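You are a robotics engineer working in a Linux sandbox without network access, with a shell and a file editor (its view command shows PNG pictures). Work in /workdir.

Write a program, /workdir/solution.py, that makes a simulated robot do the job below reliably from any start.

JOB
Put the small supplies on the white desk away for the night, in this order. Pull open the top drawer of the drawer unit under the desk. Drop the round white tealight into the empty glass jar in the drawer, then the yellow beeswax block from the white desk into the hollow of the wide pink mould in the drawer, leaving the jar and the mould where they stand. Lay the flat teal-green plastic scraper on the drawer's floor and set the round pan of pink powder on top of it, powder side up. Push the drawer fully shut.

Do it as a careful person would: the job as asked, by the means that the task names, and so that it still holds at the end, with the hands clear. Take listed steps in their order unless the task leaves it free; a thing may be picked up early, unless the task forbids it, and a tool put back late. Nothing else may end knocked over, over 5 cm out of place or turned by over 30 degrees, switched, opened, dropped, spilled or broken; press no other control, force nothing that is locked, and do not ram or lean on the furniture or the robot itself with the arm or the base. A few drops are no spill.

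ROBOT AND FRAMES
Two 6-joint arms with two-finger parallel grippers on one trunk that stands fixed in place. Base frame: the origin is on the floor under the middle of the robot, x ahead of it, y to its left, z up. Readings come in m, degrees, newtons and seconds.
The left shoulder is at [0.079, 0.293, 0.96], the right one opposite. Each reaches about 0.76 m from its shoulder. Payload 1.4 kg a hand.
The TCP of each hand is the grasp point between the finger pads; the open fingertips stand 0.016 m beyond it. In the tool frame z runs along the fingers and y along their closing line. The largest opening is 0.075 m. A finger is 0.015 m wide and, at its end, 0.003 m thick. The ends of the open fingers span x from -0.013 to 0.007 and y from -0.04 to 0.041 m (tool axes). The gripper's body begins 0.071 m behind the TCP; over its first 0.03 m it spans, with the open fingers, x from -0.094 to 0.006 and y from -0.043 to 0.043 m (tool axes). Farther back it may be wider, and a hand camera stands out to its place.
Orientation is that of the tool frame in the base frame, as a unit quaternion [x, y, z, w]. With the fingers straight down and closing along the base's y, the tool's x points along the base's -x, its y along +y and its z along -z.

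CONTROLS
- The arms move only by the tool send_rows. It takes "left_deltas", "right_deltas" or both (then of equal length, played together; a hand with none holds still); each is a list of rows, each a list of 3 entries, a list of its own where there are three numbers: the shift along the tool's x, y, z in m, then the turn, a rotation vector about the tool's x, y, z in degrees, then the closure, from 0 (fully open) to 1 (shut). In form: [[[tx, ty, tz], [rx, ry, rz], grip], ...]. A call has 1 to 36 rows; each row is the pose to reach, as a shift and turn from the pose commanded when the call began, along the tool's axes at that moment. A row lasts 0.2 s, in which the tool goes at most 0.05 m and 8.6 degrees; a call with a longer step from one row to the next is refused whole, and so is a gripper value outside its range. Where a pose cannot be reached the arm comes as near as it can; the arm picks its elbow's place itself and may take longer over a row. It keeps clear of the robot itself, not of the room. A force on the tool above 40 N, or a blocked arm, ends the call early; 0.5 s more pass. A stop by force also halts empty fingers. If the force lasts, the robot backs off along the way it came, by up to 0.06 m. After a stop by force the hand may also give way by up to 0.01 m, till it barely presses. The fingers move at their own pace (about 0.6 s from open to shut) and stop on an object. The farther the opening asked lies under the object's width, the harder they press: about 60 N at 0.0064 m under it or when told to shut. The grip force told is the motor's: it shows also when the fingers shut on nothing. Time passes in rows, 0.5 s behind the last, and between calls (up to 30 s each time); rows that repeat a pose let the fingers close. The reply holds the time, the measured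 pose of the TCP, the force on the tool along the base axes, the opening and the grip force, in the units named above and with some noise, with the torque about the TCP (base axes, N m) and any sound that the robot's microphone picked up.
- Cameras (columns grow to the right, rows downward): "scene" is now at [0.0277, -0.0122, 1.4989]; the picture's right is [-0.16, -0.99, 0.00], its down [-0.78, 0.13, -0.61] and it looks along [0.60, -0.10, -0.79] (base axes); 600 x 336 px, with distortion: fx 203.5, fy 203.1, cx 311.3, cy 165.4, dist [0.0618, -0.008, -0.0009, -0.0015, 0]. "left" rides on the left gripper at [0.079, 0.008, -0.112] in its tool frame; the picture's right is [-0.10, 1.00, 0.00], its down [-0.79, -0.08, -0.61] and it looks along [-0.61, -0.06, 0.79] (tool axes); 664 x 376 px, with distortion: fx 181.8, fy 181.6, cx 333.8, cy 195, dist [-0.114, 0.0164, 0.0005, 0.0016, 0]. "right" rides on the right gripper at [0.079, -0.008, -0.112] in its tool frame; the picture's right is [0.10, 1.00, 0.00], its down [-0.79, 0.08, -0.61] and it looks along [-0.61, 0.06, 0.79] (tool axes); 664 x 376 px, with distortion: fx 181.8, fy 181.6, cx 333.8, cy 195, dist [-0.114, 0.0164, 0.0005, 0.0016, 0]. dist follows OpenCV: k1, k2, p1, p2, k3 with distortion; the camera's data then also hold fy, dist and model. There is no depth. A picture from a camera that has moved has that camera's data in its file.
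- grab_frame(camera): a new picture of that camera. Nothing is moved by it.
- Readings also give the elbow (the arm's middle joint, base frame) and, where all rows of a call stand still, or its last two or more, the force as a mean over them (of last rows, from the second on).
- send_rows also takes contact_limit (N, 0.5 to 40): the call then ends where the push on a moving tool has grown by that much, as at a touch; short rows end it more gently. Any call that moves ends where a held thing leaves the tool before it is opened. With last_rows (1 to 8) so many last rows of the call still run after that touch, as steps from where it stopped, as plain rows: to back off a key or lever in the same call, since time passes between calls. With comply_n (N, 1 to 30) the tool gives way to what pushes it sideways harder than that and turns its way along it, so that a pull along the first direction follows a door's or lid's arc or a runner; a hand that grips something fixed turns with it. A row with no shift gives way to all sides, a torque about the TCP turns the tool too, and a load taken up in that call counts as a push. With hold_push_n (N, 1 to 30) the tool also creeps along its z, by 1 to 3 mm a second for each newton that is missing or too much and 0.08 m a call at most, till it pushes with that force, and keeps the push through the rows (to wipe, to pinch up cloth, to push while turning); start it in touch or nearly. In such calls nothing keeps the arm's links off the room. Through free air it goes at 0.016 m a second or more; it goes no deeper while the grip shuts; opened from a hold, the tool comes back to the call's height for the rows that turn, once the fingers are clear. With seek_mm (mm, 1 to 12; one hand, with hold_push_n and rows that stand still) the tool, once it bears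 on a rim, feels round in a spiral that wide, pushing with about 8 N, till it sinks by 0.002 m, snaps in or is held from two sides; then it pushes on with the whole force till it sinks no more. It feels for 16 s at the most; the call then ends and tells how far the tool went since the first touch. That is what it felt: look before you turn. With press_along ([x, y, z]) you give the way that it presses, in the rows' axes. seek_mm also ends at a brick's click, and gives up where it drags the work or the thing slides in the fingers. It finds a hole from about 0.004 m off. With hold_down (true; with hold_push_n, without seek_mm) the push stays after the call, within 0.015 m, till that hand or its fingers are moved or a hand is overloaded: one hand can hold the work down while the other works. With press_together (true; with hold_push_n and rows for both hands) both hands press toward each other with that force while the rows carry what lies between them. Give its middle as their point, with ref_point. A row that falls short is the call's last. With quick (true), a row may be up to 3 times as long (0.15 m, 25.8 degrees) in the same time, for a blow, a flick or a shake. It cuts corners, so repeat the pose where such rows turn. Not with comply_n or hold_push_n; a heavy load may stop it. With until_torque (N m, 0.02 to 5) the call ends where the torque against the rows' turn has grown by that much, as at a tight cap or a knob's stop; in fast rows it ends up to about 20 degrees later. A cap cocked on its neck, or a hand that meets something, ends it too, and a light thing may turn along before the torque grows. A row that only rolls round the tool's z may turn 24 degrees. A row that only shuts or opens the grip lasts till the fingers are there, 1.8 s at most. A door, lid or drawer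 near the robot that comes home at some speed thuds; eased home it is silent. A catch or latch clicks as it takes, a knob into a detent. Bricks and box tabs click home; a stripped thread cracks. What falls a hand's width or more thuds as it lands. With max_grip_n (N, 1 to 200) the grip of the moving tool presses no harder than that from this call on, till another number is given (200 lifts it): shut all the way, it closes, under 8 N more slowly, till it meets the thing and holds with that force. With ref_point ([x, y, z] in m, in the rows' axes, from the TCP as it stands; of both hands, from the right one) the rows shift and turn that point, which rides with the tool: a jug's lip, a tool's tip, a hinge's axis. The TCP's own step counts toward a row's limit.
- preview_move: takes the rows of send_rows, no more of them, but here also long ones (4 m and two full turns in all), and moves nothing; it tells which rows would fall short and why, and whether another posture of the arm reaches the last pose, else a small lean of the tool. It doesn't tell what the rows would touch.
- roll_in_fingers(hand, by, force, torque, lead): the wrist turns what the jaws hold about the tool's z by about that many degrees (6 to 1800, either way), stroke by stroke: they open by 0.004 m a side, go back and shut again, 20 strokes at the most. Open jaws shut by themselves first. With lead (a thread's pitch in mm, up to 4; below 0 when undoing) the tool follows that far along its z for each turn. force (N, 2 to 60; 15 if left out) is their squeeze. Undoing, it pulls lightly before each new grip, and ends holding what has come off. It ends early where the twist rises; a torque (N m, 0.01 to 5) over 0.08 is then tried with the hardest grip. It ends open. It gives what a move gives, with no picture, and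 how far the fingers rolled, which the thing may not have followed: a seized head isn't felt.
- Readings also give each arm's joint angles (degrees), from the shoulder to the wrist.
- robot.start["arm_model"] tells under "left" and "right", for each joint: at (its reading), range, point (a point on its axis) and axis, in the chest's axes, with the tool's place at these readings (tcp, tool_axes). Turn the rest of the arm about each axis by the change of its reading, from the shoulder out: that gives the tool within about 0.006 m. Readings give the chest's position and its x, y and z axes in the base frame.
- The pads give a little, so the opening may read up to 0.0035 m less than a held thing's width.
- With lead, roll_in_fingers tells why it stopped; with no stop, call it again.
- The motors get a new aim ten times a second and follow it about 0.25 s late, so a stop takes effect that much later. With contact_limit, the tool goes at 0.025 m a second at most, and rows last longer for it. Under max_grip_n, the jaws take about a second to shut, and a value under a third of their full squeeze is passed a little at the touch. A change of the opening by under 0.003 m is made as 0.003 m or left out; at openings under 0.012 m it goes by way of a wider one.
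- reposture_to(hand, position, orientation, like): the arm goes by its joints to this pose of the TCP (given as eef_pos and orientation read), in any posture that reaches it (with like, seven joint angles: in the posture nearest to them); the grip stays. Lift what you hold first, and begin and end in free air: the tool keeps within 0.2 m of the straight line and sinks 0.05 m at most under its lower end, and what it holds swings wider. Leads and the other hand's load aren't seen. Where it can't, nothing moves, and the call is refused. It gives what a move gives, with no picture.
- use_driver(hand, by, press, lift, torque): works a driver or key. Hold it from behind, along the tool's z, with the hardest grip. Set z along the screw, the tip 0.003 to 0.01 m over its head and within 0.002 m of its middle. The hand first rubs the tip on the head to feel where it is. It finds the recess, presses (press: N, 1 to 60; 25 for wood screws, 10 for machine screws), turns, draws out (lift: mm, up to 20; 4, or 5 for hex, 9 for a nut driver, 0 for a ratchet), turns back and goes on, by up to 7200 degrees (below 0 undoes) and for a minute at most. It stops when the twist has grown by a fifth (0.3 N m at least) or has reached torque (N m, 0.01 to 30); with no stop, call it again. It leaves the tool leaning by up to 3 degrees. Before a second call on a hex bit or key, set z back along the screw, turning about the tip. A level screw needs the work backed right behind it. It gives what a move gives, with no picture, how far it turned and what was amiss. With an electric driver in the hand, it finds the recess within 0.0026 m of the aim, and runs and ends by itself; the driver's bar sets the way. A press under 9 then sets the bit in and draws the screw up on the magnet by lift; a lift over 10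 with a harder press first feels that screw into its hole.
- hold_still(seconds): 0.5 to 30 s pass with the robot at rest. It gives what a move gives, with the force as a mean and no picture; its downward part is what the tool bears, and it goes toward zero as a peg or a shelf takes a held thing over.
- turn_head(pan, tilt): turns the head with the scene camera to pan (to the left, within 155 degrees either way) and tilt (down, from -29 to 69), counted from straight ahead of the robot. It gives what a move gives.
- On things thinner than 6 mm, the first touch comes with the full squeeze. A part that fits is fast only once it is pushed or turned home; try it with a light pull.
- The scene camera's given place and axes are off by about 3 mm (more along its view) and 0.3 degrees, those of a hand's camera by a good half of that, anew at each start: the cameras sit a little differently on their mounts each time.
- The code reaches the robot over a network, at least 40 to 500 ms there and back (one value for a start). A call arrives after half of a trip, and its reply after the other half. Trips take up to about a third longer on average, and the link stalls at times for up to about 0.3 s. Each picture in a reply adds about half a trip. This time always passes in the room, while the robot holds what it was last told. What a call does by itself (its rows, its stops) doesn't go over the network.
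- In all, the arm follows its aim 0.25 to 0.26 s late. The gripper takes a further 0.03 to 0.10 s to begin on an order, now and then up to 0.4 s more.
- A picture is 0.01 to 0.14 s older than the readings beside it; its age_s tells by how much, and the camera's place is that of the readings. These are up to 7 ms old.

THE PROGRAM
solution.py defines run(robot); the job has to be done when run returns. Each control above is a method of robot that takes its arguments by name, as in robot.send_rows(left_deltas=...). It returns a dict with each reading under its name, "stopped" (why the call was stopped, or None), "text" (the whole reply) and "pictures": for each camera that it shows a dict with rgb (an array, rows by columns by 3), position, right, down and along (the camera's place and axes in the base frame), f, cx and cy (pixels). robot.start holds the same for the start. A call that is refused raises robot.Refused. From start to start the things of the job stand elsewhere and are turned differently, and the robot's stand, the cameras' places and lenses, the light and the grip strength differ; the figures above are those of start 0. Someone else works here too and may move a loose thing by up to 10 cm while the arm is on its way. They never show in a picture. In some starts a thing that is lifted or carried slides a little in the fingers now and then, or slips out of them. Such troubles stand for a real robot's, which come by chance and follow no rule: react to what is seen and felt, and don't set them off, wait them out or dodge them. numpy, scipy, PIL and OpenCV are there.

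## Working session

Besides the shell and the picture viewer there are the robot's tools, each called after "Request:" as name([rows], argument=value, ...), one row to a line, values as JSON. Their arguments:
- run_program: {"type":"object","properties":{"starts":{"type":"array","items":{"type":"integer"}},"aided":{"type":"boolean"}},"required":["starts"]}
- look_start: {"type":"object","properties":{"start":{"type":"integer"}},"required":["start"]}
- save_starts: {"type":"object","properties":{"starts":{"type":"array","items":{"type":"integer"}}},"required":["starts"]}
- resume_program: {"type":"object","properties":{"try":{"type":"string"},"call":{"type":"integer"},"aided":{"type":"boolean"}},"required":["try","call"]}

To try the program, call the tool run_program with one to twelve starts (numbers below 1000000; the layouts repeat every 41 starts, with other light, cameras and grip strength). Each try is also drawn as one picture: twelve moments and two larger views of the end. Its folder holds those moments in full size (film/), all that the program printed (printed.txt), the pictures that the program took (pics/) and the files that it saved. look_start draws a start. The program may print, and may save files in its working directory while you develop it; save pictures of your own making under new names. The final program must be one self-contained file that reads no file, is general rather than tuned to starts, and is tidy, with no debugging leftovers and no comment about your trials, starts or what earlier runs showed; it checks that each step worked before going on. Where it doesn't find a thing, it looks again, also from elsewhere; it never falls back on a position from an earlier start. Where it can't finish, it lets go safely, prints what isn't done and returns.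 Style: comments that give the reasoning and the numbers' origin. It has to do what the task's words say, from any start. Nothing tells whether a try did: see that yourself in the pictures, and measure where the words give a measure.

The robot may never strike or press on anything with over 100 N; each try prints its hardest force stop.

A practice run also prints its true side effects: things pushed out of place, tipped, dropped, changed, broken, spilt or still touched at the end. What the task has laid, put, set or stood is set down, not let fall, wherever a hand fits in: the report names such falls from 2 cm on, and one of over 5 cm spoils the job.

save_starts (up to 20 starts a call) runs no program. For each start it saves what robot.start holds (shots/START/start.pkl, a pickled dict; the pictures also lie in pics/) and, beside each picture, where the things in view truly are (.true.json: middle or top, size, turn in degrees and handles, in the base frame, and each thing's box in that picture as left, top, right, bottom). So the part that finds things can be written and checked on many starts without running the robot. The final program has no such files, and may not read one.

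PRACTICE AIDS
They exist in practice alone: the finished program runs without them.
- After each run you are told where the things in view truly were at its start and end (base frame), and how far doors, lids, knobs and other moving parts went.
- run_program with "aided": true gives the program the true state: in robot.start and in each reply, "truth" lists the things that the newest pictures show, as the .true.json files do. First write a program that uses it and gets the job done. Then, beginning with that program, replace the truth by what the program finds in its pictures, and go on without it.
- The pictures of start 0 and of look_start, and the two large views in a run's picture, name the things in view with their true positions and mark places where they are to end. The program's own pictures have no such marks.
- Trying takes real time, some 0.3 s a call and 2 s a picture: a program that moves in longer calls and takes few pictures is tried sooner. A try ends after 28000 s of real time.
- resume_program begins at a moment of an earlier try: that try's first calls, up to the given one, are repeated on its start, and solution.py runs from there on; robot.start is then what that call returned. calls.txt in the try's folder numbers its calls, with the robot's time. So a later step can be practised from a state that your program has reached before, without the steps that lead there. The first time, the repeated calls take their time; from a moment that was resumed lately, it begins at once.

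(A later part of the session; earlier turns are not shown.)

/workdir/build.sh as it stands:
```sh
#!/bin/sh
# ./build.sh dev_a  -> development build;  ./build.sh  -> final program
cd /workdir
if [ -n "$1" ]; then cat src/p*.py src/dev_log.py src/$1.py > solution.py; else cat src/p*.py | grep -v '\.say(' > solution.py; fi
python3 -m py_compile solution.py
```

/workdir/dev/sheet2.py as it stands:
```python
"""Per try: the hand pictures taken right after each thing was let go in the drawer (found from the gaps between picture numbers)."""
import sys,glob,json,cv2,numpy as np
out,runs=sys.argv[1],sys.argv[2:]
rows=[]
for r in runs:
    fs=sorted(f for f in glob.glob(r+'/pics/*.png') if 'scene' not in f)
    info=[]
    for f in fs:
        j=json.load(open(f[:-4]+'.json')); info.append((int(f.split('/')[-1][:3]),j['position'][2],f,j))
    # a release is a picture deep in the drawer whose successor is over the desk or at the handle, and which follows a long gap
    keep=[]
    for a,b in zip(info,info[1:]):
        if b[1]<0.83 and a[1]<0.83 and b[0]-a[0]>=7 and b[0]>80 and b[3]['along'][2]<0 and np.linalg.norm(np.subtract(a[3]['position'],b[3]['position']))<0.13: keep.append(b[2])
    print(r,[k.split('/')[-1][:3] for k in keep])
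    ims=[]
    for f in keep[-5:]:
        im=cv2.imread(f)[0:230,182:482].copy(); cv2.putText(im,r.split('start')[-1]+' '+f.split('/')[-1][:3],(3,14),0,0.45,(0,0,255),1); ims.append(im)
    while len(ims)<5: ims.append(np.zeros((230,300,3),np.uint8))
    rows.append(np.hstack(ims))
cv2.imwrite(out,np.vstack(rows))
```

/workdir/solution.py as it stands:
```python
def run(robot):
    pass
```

Request:
resume_program(try="047_start480479", call=264)

```text
start 480479: the program ran to its end; ended at 563 s after 0 calls; force stops 0; side effects: none; picture: runs/049_start480479/film.png
truly, at the start (base frame, m): top drawer unit drawer middle [0.84, 0.162, 0.554], slid to 0.0 (shut 0.0, open 0.535); tealight middle [0.496, 0.151, 0.758], turned -144.0 degrees; yellow beeswax block middle [0.725, 0.203, 0.758], turned 144.0 degrees; green plastic wax scraper middle [0.712, 0.298, 0.753], turned 61.0 degrees; pan of pink mica middle [0.56, 0.299, 0.756], turned 38.0 degrees; warming plate middle [0.512, 0.744, 0.804], turned -43.0 degrees; grey petal veiner middle [0.366, 0.911, 0.764], turned -38.0 degrees; blue hand fan middle [0.691, 0.617, 0.768], turned -29.0 degrees
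truly, at the end (base frame, m): top drawer unit drawer middle [0.462, -0.217, 0.554], slid to 0.535 (shut 0.0, open 0.535); tealight middle [0.587, -0.221, 0.553], turned -174.0 degrees; spare candle jar middle [0.59, -0.219, 0.571], turned -171.0 degrees; yellow beeswax block middle [0.585, -0.041, 0.56], turned -150.0 degrees; flat pink lotus mould middle [0.587, -0.035, 0.555], turned -13.0 degrees; green plastic wax scraper middle [0.453, -0.097, 0.541], turned -60.0 degrees; top drawer unit drawer inside top [0.508, -0.171, 0.537], turned -45.0 degrees; pan of pink mica middle [0.459, -0.104, 0.55], turned -38.0 degrees; wooden wick peg middle [0.305, -0.213, 0.542], turned -42.0 degrees; middle wick peg jaw middle [0.313, -0.209, 0.542], turned to -0.0 degrees (shut 0.0, open 14.0); wooden wick peg middle [0.328, -0.19, 0.542], turned -39.0 degrees; back wick peg jaw middle [0.335, -0.186, 0.542], turned to -0.0 degrees (shut 0.0, open 14.0); small weighing cup middle [-0.149, 0.665, 0.773], turned -45.0 degrees; tub of wax pellets middle [-0.269, 0.622, 0.785], turned 15.0 degrees
truly, parts that move: top drawer unit drawer slides from 0 (shut) to 535 (open) mm: 0 at the start, 0 to 535 on the way, 535 at the end; middle drawer unit drawer slides from 0 (shut) to 535 (open) mm: 0 at the start, 0 to 0 on the way, 0 at the end; dial turns from 0 (shut) to 355 (open) degrees: 0 at the start, 0 to 0 on the way, 0 at the end; wick case lid turns from 0 (shut) to 125 (open) degrees: -0 at the start, -0 to -0 on the way, -0 at the end; fan rotor turns from 0 (shut) to 360 (open) degrees: 0 at the start, 0 to 0 on the way, 0 at the end; middle wick peg jaw turns from 0 (shut) to 14 (open) degrees: -0 at the start, -0 to -0 on the way, -0 at the end; back wick peg jaw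 turns from 0 (shut) to 14 (open) degrees: -0 at the start, -0 to -0 on the way, -0 at the end
```

```bash
cd /workdir && python3 - <<'E'
import cv2,numpy as np
r='runs/047_start194186/pics/'
ims=[]
for n in ['098_right','103_right','114_right','119_right','123_right','128_right']:
    im=cv2.imread(r+n+'.png')[0:230,182:482]; im=cv2.resize(im,None,fx=1.5,fy=1.5,interpolation=cv2.INTER_CUBIC); cv2.putText(im,n,(3,14),0,0.5,(0,0,255),1); ims.append(im)
cv2.imwrite('/tmp/m.png',np.vstack([np.hstack(ims[:3]),np.hstack(ims[3:])]))
E
sed -n '361,452p' src/p8_job.py
```

```text
    def place(self, move, anyhow=False):
        """Carry the load to the move's end and let go. False, with the load still held, if that place
        turns out to be elsewhere or taken."""
        arm, thing, world = move.arm, move.thing, self.world
        target = TARGET.get(thing.name) if move.final else None
        skip, touch = home(world, thing)[1:] if move.final else ((), SUPPORTS)

        def aim():
            foot = home(world, thing)[0][0] if target else move.foot
            pos, rot = grasp(thing, foot, move.end_heading, move.end_tilt)
            pos[:2] = (foot - rot @ arm.load.middle)[:2]
            if thing.name == "tealight":
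                # From a flat angle its size makes it seem farther off than it is, and the jar's nearer. Against
                # known places, the two add up to -4 mm for an upright hand and to 14 mm at a tilt of 65 degrees.
                pos += (0.0272 - 0.0315 * np.cos(move.end_tilt)) * turn(2, move.end_heading)[:, 0]
            if thing.name == "block":   # the lower end of a leaning block hangs deeper
                pos[2] += thing.length / 2 * np.sin(abs(move.end_tilt - move.tilt))
            return pos, rot

        pos, rot = aim()
        carry(arm, world.above(pos), move.end_heading, move.end_tilt, self.rng)
        if target:
            found = self.home_in(arm, target, aim, skip, touch)
            if found is None:
                return False
            pos, rot = found
        else:
            self.look(arm)
            if not anyhow and (room_at(world, thing, move.foot) < 0.003 or not arm.can_reach(pos, rot, LAYERS, touch)):
                return False
        arm.move(world.above(pos, 0.025), rot)
        self.lower(arm, pos, rot, feel=target is None)
        self.robot.say("release", arm.width, arm.pose()[0] - pos)
        arm.load = None
        # The jar's mouth leaves the fingers 4 mm on either side.
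        arm.fingers(arm.width + (0.008 if target in VESSELS else 0.014))
        foot = home(world, thing)[0][0] if target else move.foot
        self.missing[thing.name] = foot
        if not target:
            world.things[thing.name] = Thing(thing.name, foot, thing.yaw + move.end_heading - move.heading)
        arm.move(self.world.above(pos), rot)
        arm.fingers(FULL_OPEN)
        if not move.final:
            self.look(arm)
        return True

    def recover(self, arm, name):
        """After a slip: note where to look for the thing. True if it may have fallen into its vessel."""
        arm.fingers(FULL_OPEN)
        pos = arm.pose()[0]
        over_desk = self.world.local(pos)[0] < DESK_EDGE and pos[2] > DESK_TOP
        self.missing[name] = np.r_[pos[:2], DESK_TOP if over_desk else FLOOR_Z]
        self.back_off(arm)
        return TARGET.get(name) in VESSELS and np.linalg.norm((self.world.things[TARGET[name]].pos - pos)[:2]) < 0.06

    def is_home(self, arm, name):
        """Whether a look shows the thing in its place: from where the hand is, or else from elsewhere."""
        world = self.world
        place = world.things[TARGET.get(name, name)].pos
        ignore = ("pan", "scraper") if name == "pan" else ()      # stacked, they would mislead
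        for count, ranges in enumerate((None, (0.2, 0.24, 0.3, 0.36), (0.3, 0.36, 0.45), (0.15, 0.18, 0.22))):
            sight = self.look_from(place + 0.03 * UP, ranges, ignore) if ranges else self.look(arm, ignore=ignore)
            if sight is None:
                continue
            if name == "tealight":
                self.robot.say("in jar", sight.wax_in(world.things["jar"]))
                there = name in self.missing and sight.wax_in(world.things["jar"]) > 0.36
            elif name == "block":       # most of it shows within the hollow's rim
                mould = world.things["mould"]
                shown = (sight.coloured(name) & sight.cover(mould.pos + circle(0.042, mould.height))).sum()
                whole = sight.cover(mould.pos + 0.015 * UP + SHAPE[name]).sum()
                self.robot.say("in mould", shown, whole)
                there = shown > max(0.5 * whole, 30) and ("mould" in sight.seen or count >= 2)
            elif name == "scraper":
                there = name in sight.seen and world.in_drawer(world.things[name].pos)
            else:                       # the pan's middle is over the scraper's flat part
                scraper, view, height = world.things["scraper"], sight.view, SIZE[name][2]
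                level = FLOOR_Z + scraper.height
                fit = sight.find(name, level)
                off = 1.0 if fit is None else np.linalg.norm(
                    (view.meet(view.project(fit[:3] + height * UP), level + height) - scraper.pos)[:2])
                self.robot.say("on scraper", off)
                there = off < 0.013
            if there:
                self.missing.pop(name, None)
                return True
        # On its edge the tealight does not match its drawing; it is in the jar if it is nowhere else.
        if name != "tealight" or self.search(name):
            return False
        print("The tealight cannot be made out in the jar, but it is neither on the desk nor beside the jar.")
        return True
```

View /tmp/m.png

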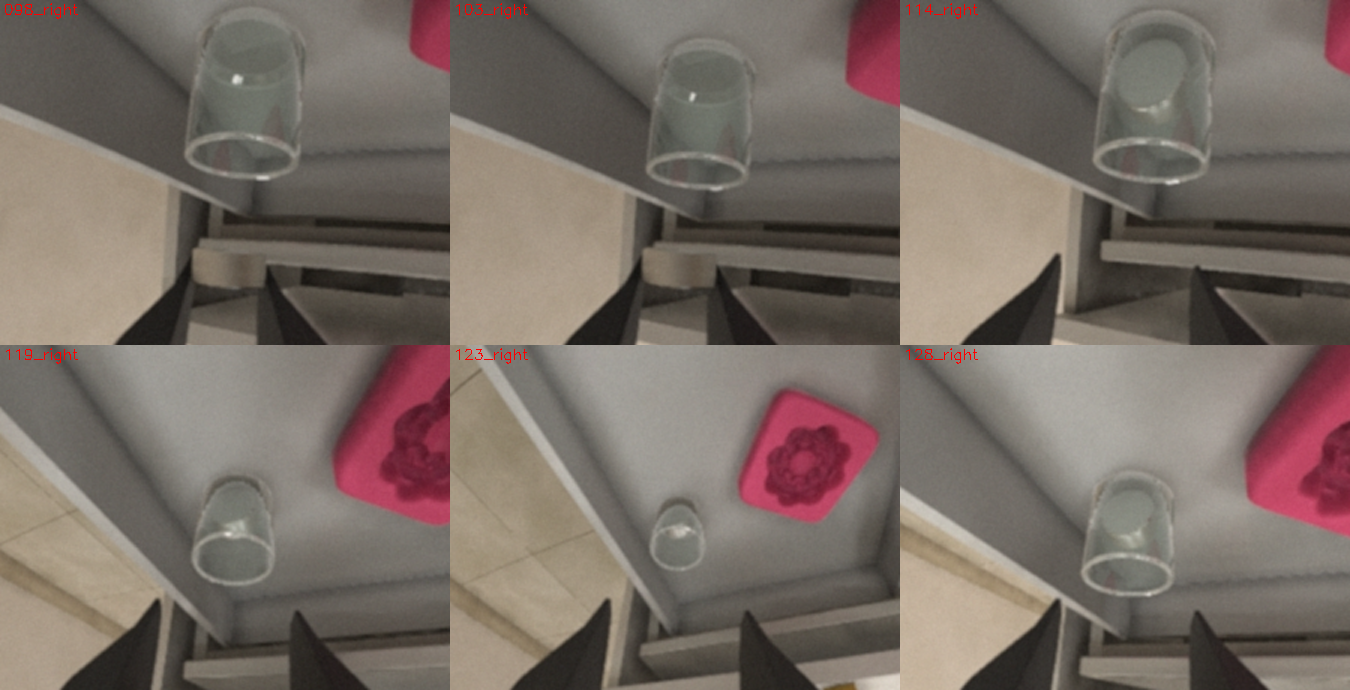

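```bash
cd /workdir && ./build.sh && md5sum solution.py /tmp/solution_037.py
```

```text
55bc59c871692b7b5f66bef802342dc9  solution.py
55bc59c871692b7b5f66bef802342dc9  /tmp/solution_037.py
```

Request:
run_program(starts=[242806,630020,183481,202943,891184,799926,545907,900191,367016,72141])

```text
start 242806: the program ran to its end; ended at 538 s after 270 calls; force stops 0; side effects: none; picture: runs/050_start242806/film.png
truly, at the start (base frame, m): top drawer unit drawer middle [0.84, 0.161, 0.554], slid to 0.0 (shut 0.0, open 0.535); tealight middle [0.498, 0.17, 0.758], turned 149.0 degrees; yellow beeswax block middle [0.687, -0.031, 0.758], turned 59.0 degrees; green plastic wax scraper middle [0.757, 0.233, 0.753], turned 122.0 degrees; pan of pink mica middle [0.461, 0.232, 0.756], turned 58.0 degrees
truly, at the end (base frame, m): top drawer unit drawer middle [0.84, 0.161, 0.554], slid to -0.0 (shut 0.0, open 0.535); green plastic wax scraper middle [0.786, 0.029, 0.541], turned 90.0 degrees; pan of pink mica middle [0.789, 0.031, 0.55], turned -93.0 degrees; small weighing cup middle [-0.148, 0.665, 0.773], turned -45.0 degrees; tub of wax pellets middle [-0.269, 0.622, 0.785], turned 15.0 degrees; yellow beeswax block middle [-0.193, 0.766, 0.758], turned -50.0 degrees
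truly, parts that move: top drawer unit drawer slides from 0 (shut) to 535 (open) mm: 0 at the start, 0 to 535 on the way, -0 at the end; middle drawer unit drawer slides from 0 (shut) to 535 (open) mm: 0 at the start, 0 to 0 on the way, 0 at the end; back wick peg jaw turns from 0 (shut) to 14 (open) degrees: -0 at the start, -0 to -0 on the way, -0 at the end; middle wick peg jaw turns from 0 (shut) to 14 (open) degrees: -0 at the start, -0 to -0 on the way, -0 at the end; front wick peg jaw turns from 0 (shut) to 14 (open) degrees: -0 at the start, -0 to -0 on the way, -0 at the end; dial turns from 0 (shut) to 355 (open) degrees: 0 at the start, 0 to 0 on the way, 0 at the end; wick case lid turns from 0 (shut) to 125 (open) degrees: -0 at the start, -0 to -0 on the way, -0 at the end; fan rotor turns from 0 (shut) to 360 (open) degrees: 0 at the start, 0 to 0 on the way, 0 at the end

start 630020: the program ran to its end; ended at 400 s after 214 calls; force stops 0; side effects: none; picture: runs/050_start630020/film.png
truly, at the start (base frame, m): top drawer unit drawer middle [0.47, -0.558, 0.554], slid to 0.0 (shut 0.0, open 0.535); tealight middle [0.539, -0.338, 0.758], turned -178.0 degrees; yellow beeswax block middle [0.271, -0.38, 0.758], turned 136.0 degrees; green plastic wax scraper middle [0.507, -0.516, 0.753], turned -179.0 degrees; pan of pink mica middle [0.624, -0.413, 0.756], turned 97.0 degrees; red glue tape roller middle [0.283, -0.51, 0.758], turned 180.0 degrees; warming plate plug middle [0.292, -0.724, 0.807], turned 180.0 degrees; dial middle [0.46, -0.75, 0.798], turned to 0.0 degrees (shut 0.0, open 355.0); kitchen timer middle [0.46, -0.75, 0.767], turned 180.0 degrees
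truly, at the end (base frame, m): top drawer unit drawer middle [0.47, -0.558, 0.554], slid to 0.0 (shut 0.0, open 0.535); red glue tape roller middle [0.283, -0.51, 0.758], turned 180.0 degrees; warming plate plug middle [0.292, -0.724, 0.807], turned 180.0 degrees
truly, parts that move: top drawer unit drawer slides from 0 (shut) to 535 (open) mm: 0 at the start, 0 to 535 on the way, 0 at the end; dial turns from 0 (shut) to 355 (open) degrees: 0 at the start, 0 to 0 on the way, 0 at the end; middle drawer unit drawer slides from 0 (shut) to 535 (open) mm: 0 at the start, 0 to 0 on the way, 0 at the end; back wick peg jaw turns from 0 (shut) to 14 (open) degrees: -0 at the start, -0 to -0 on the way, -0 at the end; middle wick peg jaw turns from 0 (shut) to 14 (open) degrees: -0 at the start, -0 to -0 on the way, -0 at the end; front wick peg jaw turns from 0 (shut) to 14 (open) degrees: -0 at the start, -0 to -0 on the way, -0 at the end; wick case lid turns from 0 (shut) to 125 (open) degrees: -0 at the start, -0 to -0 on the way, -0 at the end

start 183481: the program ran to its end; ended at 496 s after 255 calls; force stops 0; side effects: none; picture: runs/050_start183481/film.png
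truly, at the start (base frame, m): top drawer unit drawer middle [0.84, 0.162, 0.554], slid to 0.0 (shut 0.0, open 0.535); tealight middle [0.578, 0.087, 0.758], turned -166.0 degrees; yellow beeswax block middle [0.638, 0.214, 0.758], turned -57.0 degrees; green plastic wax scraper middle [0.672, 0.337, 0.753], turned 51.0 degrees; pan of pink mica middle [0.411, 0.305, 0.756], turned -52.0 degrees
truly, at the end (base frame, m): top drawer unit drawer middle [0.84, 0.162, 0.554], slid to -0.0 (shut 0.0, open 0.535)
truly, parts that move: top drawer unit drawer slides from 0 (shut) to 535 (open) mm: 0 at the start, 0 to 535 on the way, -0 at the end; middle drawer unit drawer slides from 0 (shut) to 535 (open) mm: 0 at the start, 0 to 0 on the way, 0 at the end; back wick peg jaw turns from 0 (shut) to 14 (open) degrees: -0 at the start, -0 to -0 on the way, -0 at the end; middle wick peg jaw turns from 0 (shut) to 14 (open) degrees: -0 at the start, -0 to -0 on the way, -0 at the end; front wick peg jaw turns from 0 (shut) to 14 (open) degrees: -0 at the start, -0 to -0 on the way, -0 at the end; dial turns from 0 (shut) to 355 (open) degrees: 0 at the start, 0 to 0 on the way, 0 at the end; fan rotor turns from 0 (shut) to 360 (open) degrees: 0 at the start, 0 to 0 on the way, 0 at the end; wick case lid turns from 0 (shut) to 125 (open) degrees: -0 at the start, -0 to -0 on the way, -0 at the end

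start 202943: the program ran to its end; ended at 442 s after 219 calls; force stops 0; side effects: none; picture: runs/050_start202943/film.png
truly, at the start (base frame, m): top drawer unit drawer middle [0.48, 0.408, 0.554], slid to 0.0 (shut 0.0, open 0.535); tealight middle [0.363, 0.293, 0.758], turned 32.0 degrees; yellow beeswax block middle [0.668, 0.181, 0.758], turned 149.0 degrees; green plastic wax scraper middle [0.459, 0.349, 0.753], turned -154.0 degrees; pan of pink mica middle [0.236, 0.231, 0.756], turned 85.0 degrees; warming plate cord middle [0.34, 0.499, 0.757]; red glue tape roller middle [0.595, 0.319, 0.758], turned 0.0 degrees; dial middle [0.49, 0.6, 0.798], turned to 0.0 degrees (shut 0.0, open 355.0)
truly, at the end (base frame, m): top drawer unit drawer middle [0.48, 0.408, 0.554], slid to -0.0 (shut 0.0, open 0.535); tealight middle [0.517, 0.38, 0.553], turned -73.0 degrees; spare candle jar middle [0.525, 0.382, 0.571], turned -82.0 degrees; yellow beeswax block middle [0.508, 0.563, 0.56], turned 150.0 degrees; flat pink lotus mould middle [0.507, 0.565, 0.555], turned 158.0 degrees; green plastic wax scraper middle [0.389, 0.466, 0.541], turned 165.0 degrees; pan of pink mica middle [0.394, 0.468, 0.55], turned -170.0 degrees; blue hand fan middle [0.053, 0.625, 0.768], turned 16.0 degrees; warming plate middle [-0.163, 0.588, 0.804], turned 2.0 degrees; warming plate cord middle [0.34, 0.499, 0.757]; tall rosebud mould middle [-0.046, 0.812, 0.78], turned 0.0 degrees; wick case lid middle [0.305, 0.768, 0.785], turned to -0.0 degrees (shut 0.0, open 125.0); cream wick case middle [0.307, 0.765, 0.765], turned -13.0 degrees
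truly, parts that move: top drawer unit drawer slides from 0 (shut) to 535 (open) mm: 0 at the start, 0 to 535 on the way, -0 at the end; dial turns from 0 (shut) to 355 (open) degrees: 0 at the start, 0 to 0 on the way, 0 at the end; fan rotor turns from 0 (shut) to 360 (open) degrees: 0 at the start, 0 to 0 on the way, 0 at the end; wick case lid turns from 0 (shut) to 125 (open) degrees: -0 at the start, -0 to -0 on the way, -0 at the end; scale lamp key slides from 0 (shut) to 2 (open) mm: -0 at the start, -0 to -0 on the way, -0 at the end; middle drawer unit drawer slides from 0 (shut) to 535 (open) mm: 0 at the start, 0 to 0 on the way, 0 at the end; back wick peg jaw turns from 0 (shut) to 14 (open) degrees: -0 at the start, -0 to -0 on the way, -0 at the end; middle wick peg jaw turns from 0 (shut) to 14 (open) degrees: -0 at the start, -0 to -0 on the way, -0 at the end

start 891184: the program ran to its end; ended at 460 s after 206 calls; force stops 0; side effects: none; picture: runs/050_start891184/film.png
truly, at the start (base frame, m): top drawer unit drawer middle [0.48, 0.508, 0.554], slid to 0.0 (shut 0.0, open 0.535); tealight middle [0.533, 0.326, 0.758], turned 172.0 degrees; yellow beeswax block middle [0.623, 0.33, 0.758], turned 136.0 degrees; green plastic wax scraper middle [0.41, 0.297, 0.753], turned -79.0 degrees; pan of pink mica middle [0.351, 0.403, 0.756], turned -178.0 degrees; warming plate cord middle [0.34, 0.599, 0.757]; red glue tape roller middle [0.595, 0.398, 0.758], turned 0.0 degrees
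truly, at the end (base frame, m): top drawer unit drawer middle [0.48, 0.508, 0.554], slid to -0.0 (shut 0.0, open 0.535); tealight middle [0.61, 0.648, 0.553], turned 155.0 degrees; spare candle jar middle [0.608, 0.649, 0.571], turned 126.0 degrees; yellow beeswax block middle [0.42, 0.563, 0.56], turned 119.0 degrees; flat pink lotus mould middle [0.421, 0.565, 0.555], turned 168.0 degrees; green plastic wax scraper middle [0.399, 0.705, 0.541], turned 165.0 degrees; pan of pink mica middle [0.401, 0.705, 0.55], turned -178.0 degrees; blue hand fan middle [0.053, 0.725, 0.768], turned 16.0 degrees; warming plate middle [-0.163, 0.688, 0.804], turned 2.0 degrees; warming plate cord middle [0.34, 0.599, 0.757]
truly, parts that move: top drawer unit drawer slides from 0 (shut) to 535 (open) mm: 0 at the start, 0 to 535 on the way, -0 at the end; fan rotor turns from 0 (shut) to 360 (open) degrees: 0 at the start, 0 to 0 on the way, 0 at the end; middle drawer unit drawer slides from 0 (shut) to 535 (open) mm: 0 at the start, 0 to 0 on the way, 0 at the end; back wick peg jaw turns from 0 (shut) to 14 (open) degrees: -0 at the start, -0 to -0 on the way, -0 at the end; front wick peg jaw turns from 0 (shut) to 14 (open) degrees: -0 at the start, -0 to -0 on the way, -0 at the end; middle wick peg jaw turns from 0 (shut) to 14 (open) degrees: -0 at the start, -0 to -0 on the way, -0 at the end; dial turns from 0 (shut) to 355 (open) degrees: 0 at the start, 0 to 0 on the way, 0 at the end

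start 799926: the program ran to its end; ended at 405 s after 213 calls; force stops 0; side effects: none; picture: runs/050_start799926/film.png
truly, at the start (base frame, m): top drawer unit drawer middle [0.53, 0.558, 0.554], slid to 0.0 (shut 0.0, open 0.535); tealight middle [0.491, 0.393, 0.758], turned 123.0 degrees; yellow beeswax block middle [0.58, 0.351, 0.758], turned 128.0 degrees; green plastic wax scraper middle [0.439, 0.575, 0.753], turned 74.0 degrees; pan of pink mica middle [0.317, 0.366, 0.756], turned -151.0 degrees; warming plate cord middle [0.39, 0.649, 0.757]; red glue tape roller middle [0.61, 0.51, 0.758], turned 0.0 degrees
truly, at the end (base frame, m): top drawer unit drawer middle [0.53, 0.558, 0.554], slid to -0.0 (shut 0.0, open 0.535); warming plate middle [-0.113, 0.738, 0.804], turned 2.0 degrees; warming plate cord middle [0.39, 0.649, 0.757]
truly, parts that move: top drawer unit drawer slides from 0 (shut) to 535 (open) mm: 0 at the start, 0 to 535 on the way, -0 at the end; fan rotor turns from 0 (shut) to 360 (open) degrees: 0 at the start, 0 to 0 on the way, 0 at the end; middle drawer unit drawer slides from 0 (shut) to 535 (open) mm: 0 at the start, 0 to 0 on the way, 0 at the end; back wick peg jaw turns from 0 (shut) to 14 (open) degrees: -0 at the start, -0 to -0 on the way, -0 at the end; middle wick peg jaw turns from 0 (shut) to 14 (open) degrees: -0 at the start, -0 to -0 on the way, -0 at the end; front wick peg jaw turns from 0 (shut) to 14 (open) degrees: -0 at the start, -0 to -0 on the way, -0 at the end; dial turns from 0 (shut) to 355 (open) degrees: 0 at the start, 0 to 0 on the way, 0 at the end; wick case lid turns from 0 (shut) to 125 (open) degrees: -0 at the start, -0 to -0 on the way, -0 at the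 end

start 545907: the program ran to its end; ended at 350 s after 192 calls; force stops 0; side effects: none; picture: runs/050_start545907/film.png
truly, at the start (base frame, m): top drawer unit drawer middle [0.43, 0.508, 0.554], slid to 0.0 (shut 0.0, open 0.535); tealight middle [0.409, 0.276, 0.758], turned -33.0 degrees; yellow beeswax block middle [0.565, 0.396, 0.758], turned -145.0 degrees; green plastic wax scraper middle [0.368, 0.369, 0.753], turned -6.0 degrees; pan of pink mica middle [0.323, 0.448, 0.756], turned -109.0 degrees; warming plate cord middle [0.29, 0.599, 0.757]; red glue tape roller middle [0.606, 0.46, 0.758], turned 0.0 degrees; dial middle [0.44, 0.7, 0.798], turned to 0.0 degrees (shut 0.0, open 355.0); kitchen timer middle [0.44, 0.7, 0.767], turned 0.0 degrees
truly, at the end (base frame, m): top drawer unit drawer middle [0.43, 0.508, 0.554], slid to -0.0 (shut 0.0, open 0.535); tealight middle [0.53, 0.475, 0.553], turned -63.0 degrees; spare candle jar middle [0.53, 0.477, 0.571], turned -75.0 degrees; yellow beeswax block middle [0.385, 0.649, 0.56], turned 180.0 degrees; flat pink lotus mould middle [0.381, 0.648, 0.555], turned -59.0 degrees; green plastic wax scraper middle [0.401, 0.508, 0.541], turned -45.0 degrees; pan of pink mica middle [0.401, 0.511, 0.55], turned -154.0 degrees; blue hand fan middle [0.003, 0.725, 0.768], turned 16.0 degrees; fan rotor middle [-0.011, 0.773, 0.768], turned to 0.0 degrees (shut 0.0, open 360.0); warming plate middle [-0.213, 0.688, 0.804], turned 2.0 degrees; warming plate cord middle [0.29, 0.599, 0.757]
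truly, parts that move: top drawer unit drawer slides from 0 (shut) to 535 (open) mm: 0 at the start, 0 to 535 on the way, -0 at the end; dial turns from 0 (shut) to 355 (open) degrees: 0 at the start, 0 to 0 on the way, 0 at the end; fan rotor turns from 0 (shut) to 360 (open) degrees: 0 at the start, 0 to 0 on the way, 0 at the end; middle drawer unit drawer slides from 0 (shut) to 535 (open) mm: 0 at the start, 0 to 0 on the way, 0 at the end; back wick peg jaw turns from 0 (shut) to 14 (open) degrees: -0 at the start, -0 to -0 on the way, -0 at the end; middle wick peg jaw turns from 0 (shut) to 14 (open) degrees: -0 at the start, -0 to -0 on the way, -0 at the end; front wick peg jaw turns from 0 (shut) to 14 (open) degrees: -0 at the start, -0 to -0 on the way, -0 at the end

start 900191: the program ran to its end; ended at 404 s after 220 calls; force stops 0; side effects: none; picture: runs/050_start900191/film.png
truly, at the start (base frame, m): top drawer unit drawer middle [0.53, 0.558, 0.554], slid to 0.0 (shut 0.0, open 0.535); tealight middle [0.476, 0.387, 0.758], turned 27.0 degrees; yellow beeswax block middle [0.592, 0.431, 0.758], turned 12.0 degrees; green plastic wax scraper middle [0.508, 0.527, 0.753], turned 129.0 degrees; pan of pink mica middle [0.386, 0.351, 0.756], turned 108.0 degrees; fan button middle [0.109, 0.754, 0.779], slid to -0.0 (shut 0.0, open 0.002); blue hand fan middle [0.103, 0.775, 0.768], turned 16.0 degrees; warming plate cord middle [0.39, 0.649, 0.757]; fan rotor middle [0.089, 0.823, 0.768], turned to 0.0 degrees (shut 0.0, open 360.0); warming plate middle [-0.113, 0.738, 0.804], turned 2.0 degrees
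truly, at the end (base frame, m): top drawer unit drawer middle [0.53, 0.558, 0.554], slid to -0.0 (shut 0.0, open 0.535); warming plate middle [-0.113, 0.738, 0.804], turned 2.0 degrees; warming plate cord middle [0.39, 0.649, 0.757]
truly, parts that move: top drawer unit drawer slides from 0 (shut) to 535 (open) mm: 0 at the start, 0 to 535 on the way, -0 at the end; fan button slides from 0 (shut) to 2 (open) mm: -0 at the start, -0 to -0 on the way, -0 at the end; fan rotor turns from 0 (shut) to 360 (open) degrees: 0 at the start, 0 to 0 on the way, 0 at the end; middle drawer unit drawer slides from 0 (shut) to 535 (open) mm: 0 at the start, 0 to 0 on the way, 0 at the end; back wick peg jaw turns from 0 (shut) to 14 (open) degrees: -0 at the start, -0 to -0 on the way, -0 at the end; middle wick peg jaw turns from 0 (shut) to 14 (open) degrees: -0 at the start, -0 to -0 on the way, -0 at the end; front wick peg jaw turns from 0 (shut) to 14 (open) degrees: -0 at the start, -0 to -0 on the way, -0 at the end; dial turns from 0 (shut) to 355 (open) degrees: 0 at the start, 0 to 0 on the way, 0 at the end

start 367016: the program ran to its end; ended at 624 s after 281 calls; force stops 0; side effects: none; picture: runs/050_start367016/film.png
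truly, at the start (base frame, m): top drawer unit drawer middle [0.43, 0.508, 0.554], slid to 0.0 (shut 0.0, open 0.535); tealight middle [0.464, 0.447, 0.758], turned 6.0 degrees; yellow beeswax block middle [0.532, 0.257, 0.758], turned 33.0 degrees; green plastic wax scraper middle [0.386, 0.461, 0.753], turned -61.0 degrees; pan of pink mica middle [0.289, 0.419, 0.756], turned 180.0 degrees; warming plate cord middle [0.29, 0.599, 0.757]; dial middle [0.44, 0.7, 0.798], turned to 0.0 degrees (shut 0.0, open 355.0); kitchen timer middle [0.44, 0.7, 0.767], turned 0.0 degrees; red glue tape roller middle [0.587, 0.46, 0.758], turned 0.0 degrees; warming plate plug middle [0.608, 0.674, 0.807], turned 0.0 degrees; blue hand fan middle [0.003, 0.725, 0.768], turned 16.0 degrees; wick case lid middle [0.255, 0.868, 0.785], turned to -0.0 degrees (shut 0.0, open 125.0); cream wick case middle [0.257, 0.865, 0.765], turned -13.0 degrees
truly, at the end (base frame, m): top drawer unit drawer middle [0.43, 0.508, 0.554], slid to -0.0 (shut 0.0, open 0.535); tealight middle [0.393, 0.555, 0.553], turned -83.0 degrees; spare candle jar middle [0.388, 0.549, 0.571], turned 172.0 degrees; yellow beeswax block middle [0.42, 0.723, 0.56], turned -1.0 degrees; flat pink lotus mould middle [0.419, 0.723, 0.555], turned -6.0 degrees; green plastic wax scraper middle [0.492, 0.59, 0.541], turned 148.0 degrees; pan of pink mica middle [0.492, 0.59, 0.55], turned 90.0 degrees; blue hand fan middle [0.003, 0.725, 0.768], turned 16.0 degrees; warming plate cord middle [0.29, 0.599, 0.757]; fan rotor middle [-0.011, 0.773, 0.768], turned to 0.0 degrees (shut 0.0, open 360.0); warming plate middle [-0.213, 0.688, 0.804], turned 2.0 degrees
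truly, parts that move: top drawer unit drawer slides from 0 (shut) to 535 (open) mm: 0 at the start, 0 to 535 on the way, -0 at the end; dial turns from 0 (shut) to 355 (open) degrees: 0 at the start, 0 to 0 on the way, 0 at the end; wick case lid turns from 0 (shut) to 125 (open) degrees: -0 at the start, -0 to -0 on the way, -0 at the end; fan rotor turns from 0 (shut) to 360 (open) degrees: 0 at the start, 0 to 0 on the way, 0 at the end; middle drawer unit drawer slides from 0 (shut) to 535 (open) mm: 0 at the start, 0 to 0 on the way, 0 at the end; back wick peg jaw turns from 0 (shut) to 14 (open) degrees: -0 at the start, -0 to -0 on the way, -0 at the end; middle wick peg jaw turns from 0 (shut) to 14 (open) degrees: -0 at the start, -0 to -0 on the way, -0 at the end; front wick peg jaw turns from 0 (shut) to 14 (open) degrees: -0 at the start, -0 to -0 on the way, -0 at the end

start 72141: the program ran to its end; ended at 539 s after 259 calls; force stops 0; side effects: none; picture: runs/050_start72141/film.png
truly, at the start (base frame, m): top drawer unit drawer middle [0.798, -0.204, 0.554], slid to 0.0 (shut 0.0, open 0.535); tealight middle [0.733, 0.04, 0.758], turned 121.0 degrees; yellow beeswax block middle [0.572, -0.238, 0.758], turned 162.0 degrees; green plastic wax scraper middle [0.732, -0.114, 0.753], turned 177.0 degrees; pan of pink mica middle [0.651, -0.041, 0.756], turned 54.0 degrees
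truly, at the end (base frame, m): top drawer unit drawer middle [0.798, -0.204, 0.554], slid to -0.0 (shut 0.0, open 0.535)
truly, parts that move: top drawer unit drawer slides from 0 (shut) to 535 (open) mm: 0 at the start, 0 to 535 on the way, -0 at the end; middle drawer unit drawer slides from 0 (shut) to 535 (open) mm: 0 at the start, 0 to 0 on the way, 0 at the end; middle wick peg jaw turns from 0 (shut) to 14 (open) degrees: -0 at the start, -0 to -0 on the way, -0 at the end; front wick peg jaw turns from 0 (shut) to 14 (open) degrees: -0 at the start, -0 to -0 on the way, -0 at the end; back wick peg jaw turns from 0 (shut) to 14 (open) degrees: -0 at the start, -0 to -0 on the way, -0 at the end; dial turns from 0 (shut) to 355 (open) degrees: 0 at the start, 0 to 0 on the way, 0 at the end
```

```bash
cd /workdir && for d in runs/050_*; do s=$(cat $d/printed.txt); [ -n "$s" ] && echo "$d: $s"; done; sed -i 's/keep\[-5:\]/keep[:4]/; s/len(ims)<5/len(ims)<4/' dev/sheet2.py; python3 dev/sheet2.py /tmp/m.png runs/050_start{242806,630020,183481,799926,900191,72141}; python3 - <<'E'
import glob,cv2,numpy as np
fs=sorted(glob.glob('/workdir/runs/050_start367016/pics/*.png'))[10:-2]
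ims=[]
for f in fs:
    im=cv2.imread(f)
    im=cv2.resize(im[0:230,182:482] if 'scene' not in f else im,(195,150),interpolation=cv2.INTER_AREA); cv2.putText(im,f.split('/')[-1][:5],(3,12),0,0.45,(0,0,255),1); ims.append(im)
while len(ims)%8: ims.append(ims[0]*0)
cv2.imwrite('/tmp/m2.png',np.vstack([np.hstack(ims[i:i+8]) for i in range(0,len(ims),8)]))
E
```

```text
runs/050_start242806 ['093', '238', '280']
runs/050_start630020 ['107', '141', '174', '215', '248']
runs/050_start183481 ['108', '226', '262', '294']
runs/050_start799926 ['105', '143', '182', '218', '250']
runs/050_start900191 ['110', '146', '183', '224', '257']
runs/050_start72141 ['164', '222', '267', '300']
```

View /tmp/m.png

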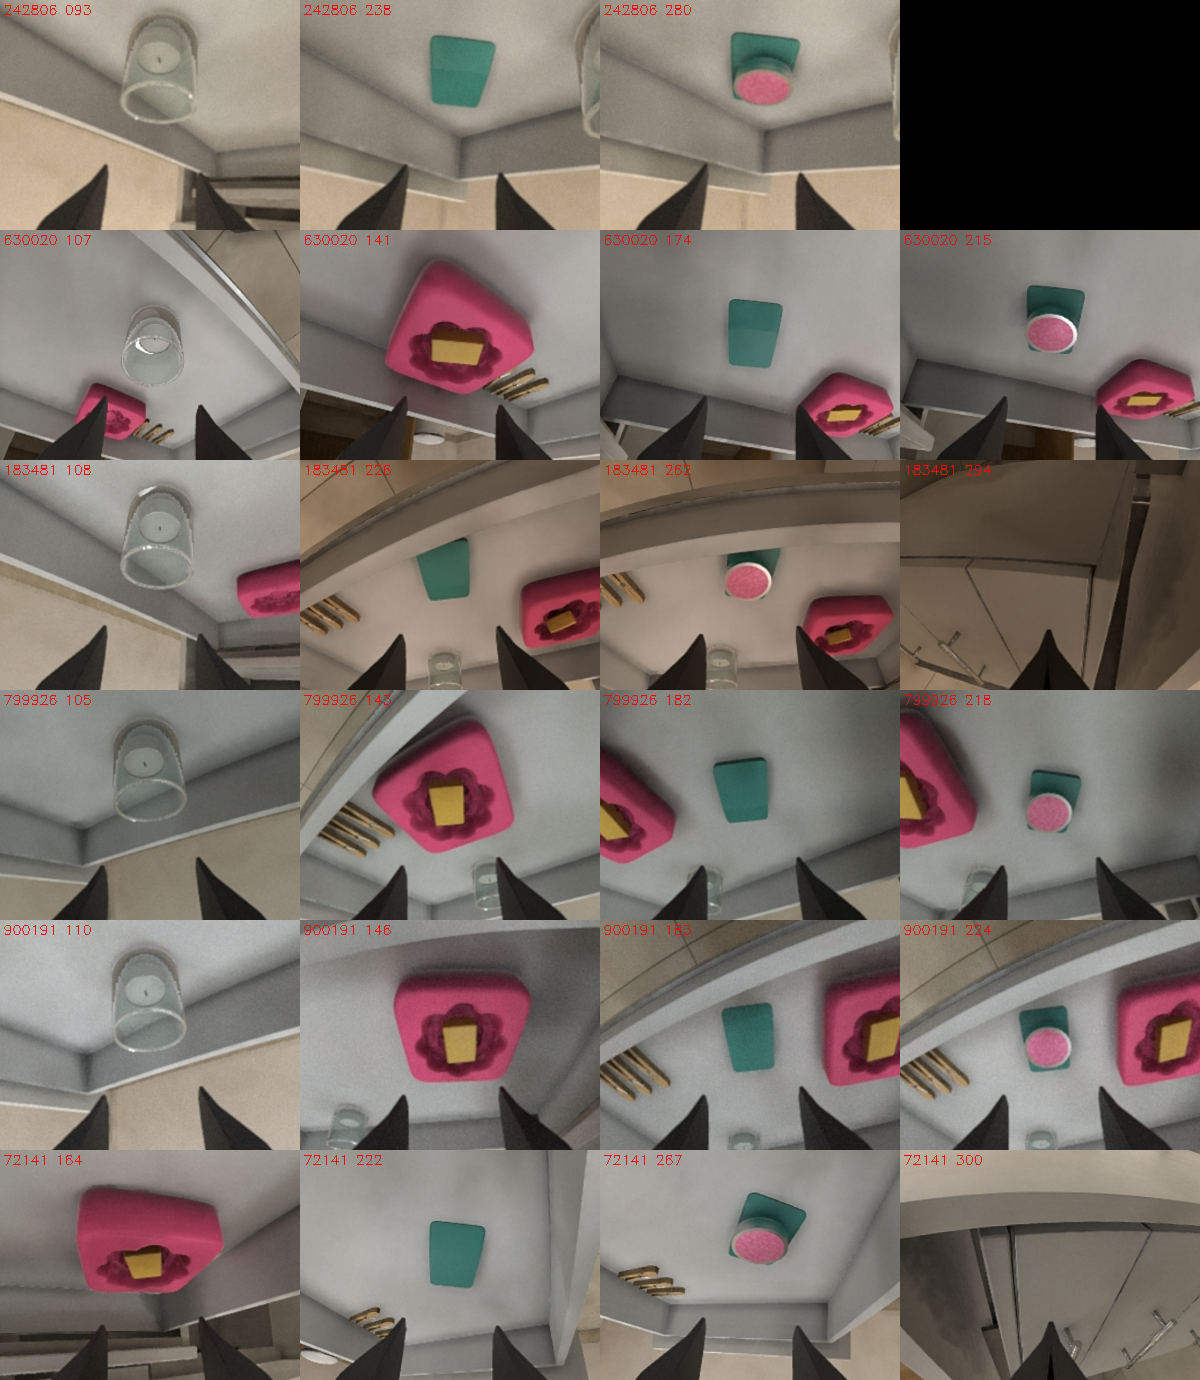

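View /tmp/m2.png

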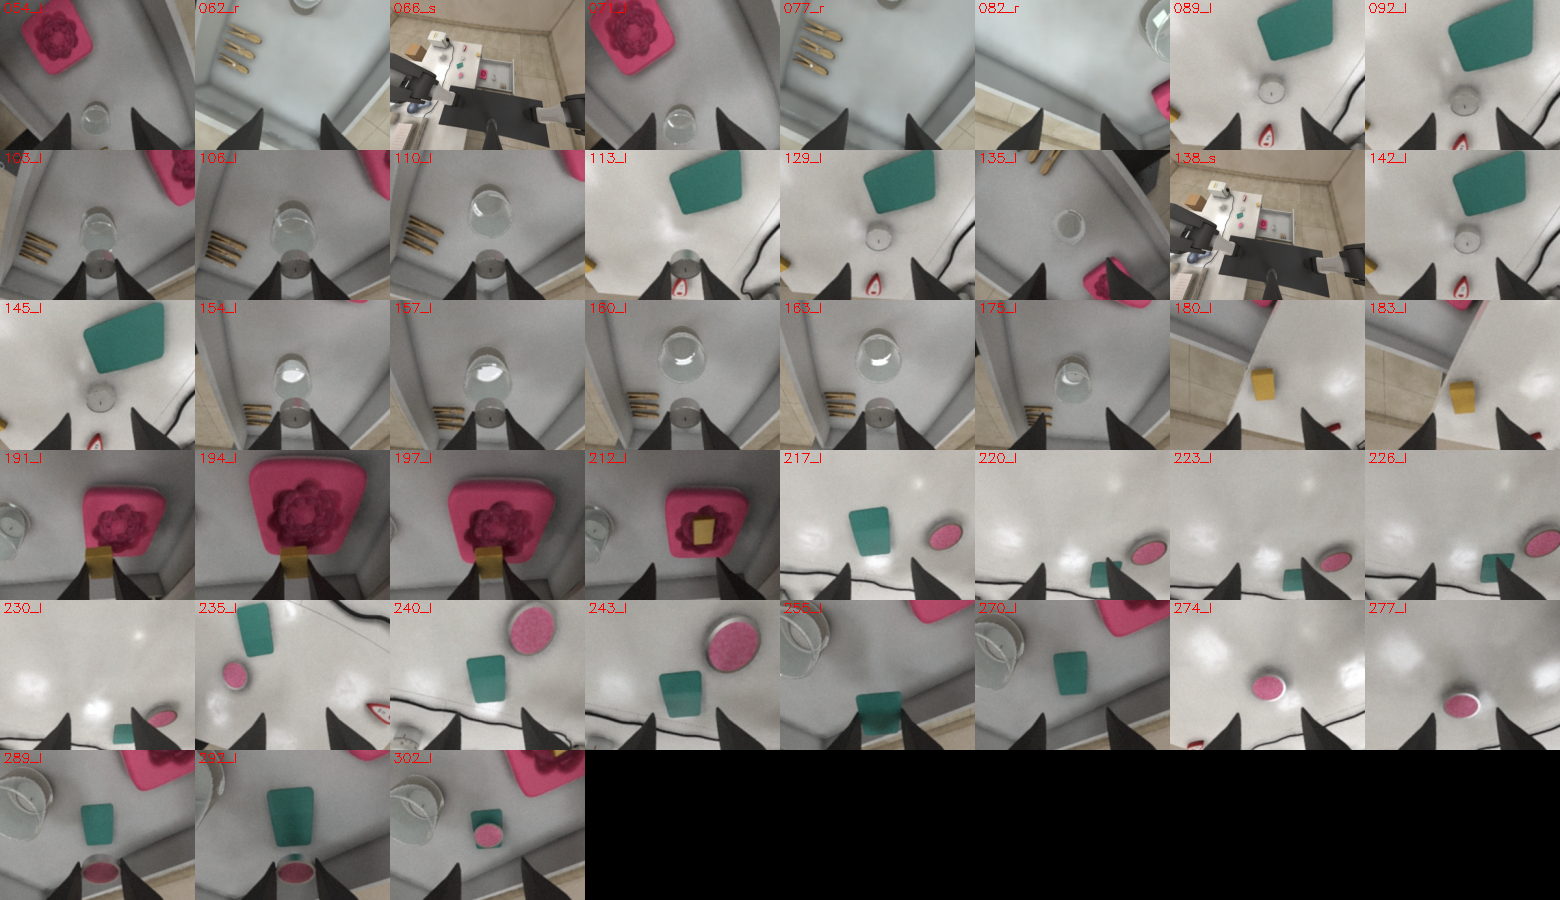

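```bash
cd /workdir && cat > dev/strip.py <<'E'
import glob,cv2,numpy as np,sys
fs=sorted(glob.glob(sys.argv[2]+'/pics/*.png'))[11:-3]
ims=[]
for f in fs:
    im=cv2.imread(f)
    im=cv2.resize(im[0:230,182:482] if 'scene' not in f else im,(182,140),interpolation=cv2.INTER_AREA); cv2.putText(im,f.split('/')[-1][:5],(3,12),0,0.45,(0,0,255),1); ims.append(im)
while len(ims)%8: ims.append(ims[0]*0)
cv2.imwrite(sys.argv[1],np.vstack([np.hstack(ims[i:i+8]) for i in range(0,len(ims),8)]))
E
python3 dev/strip.py /tmp/m.png runs/050_start242806; python3 dev/strip.py /tmp/m2.png runs/050_start72141; python3 dev/strip.py /tmp/m3.png runs/050_start183481
```

```text
(no output)
```

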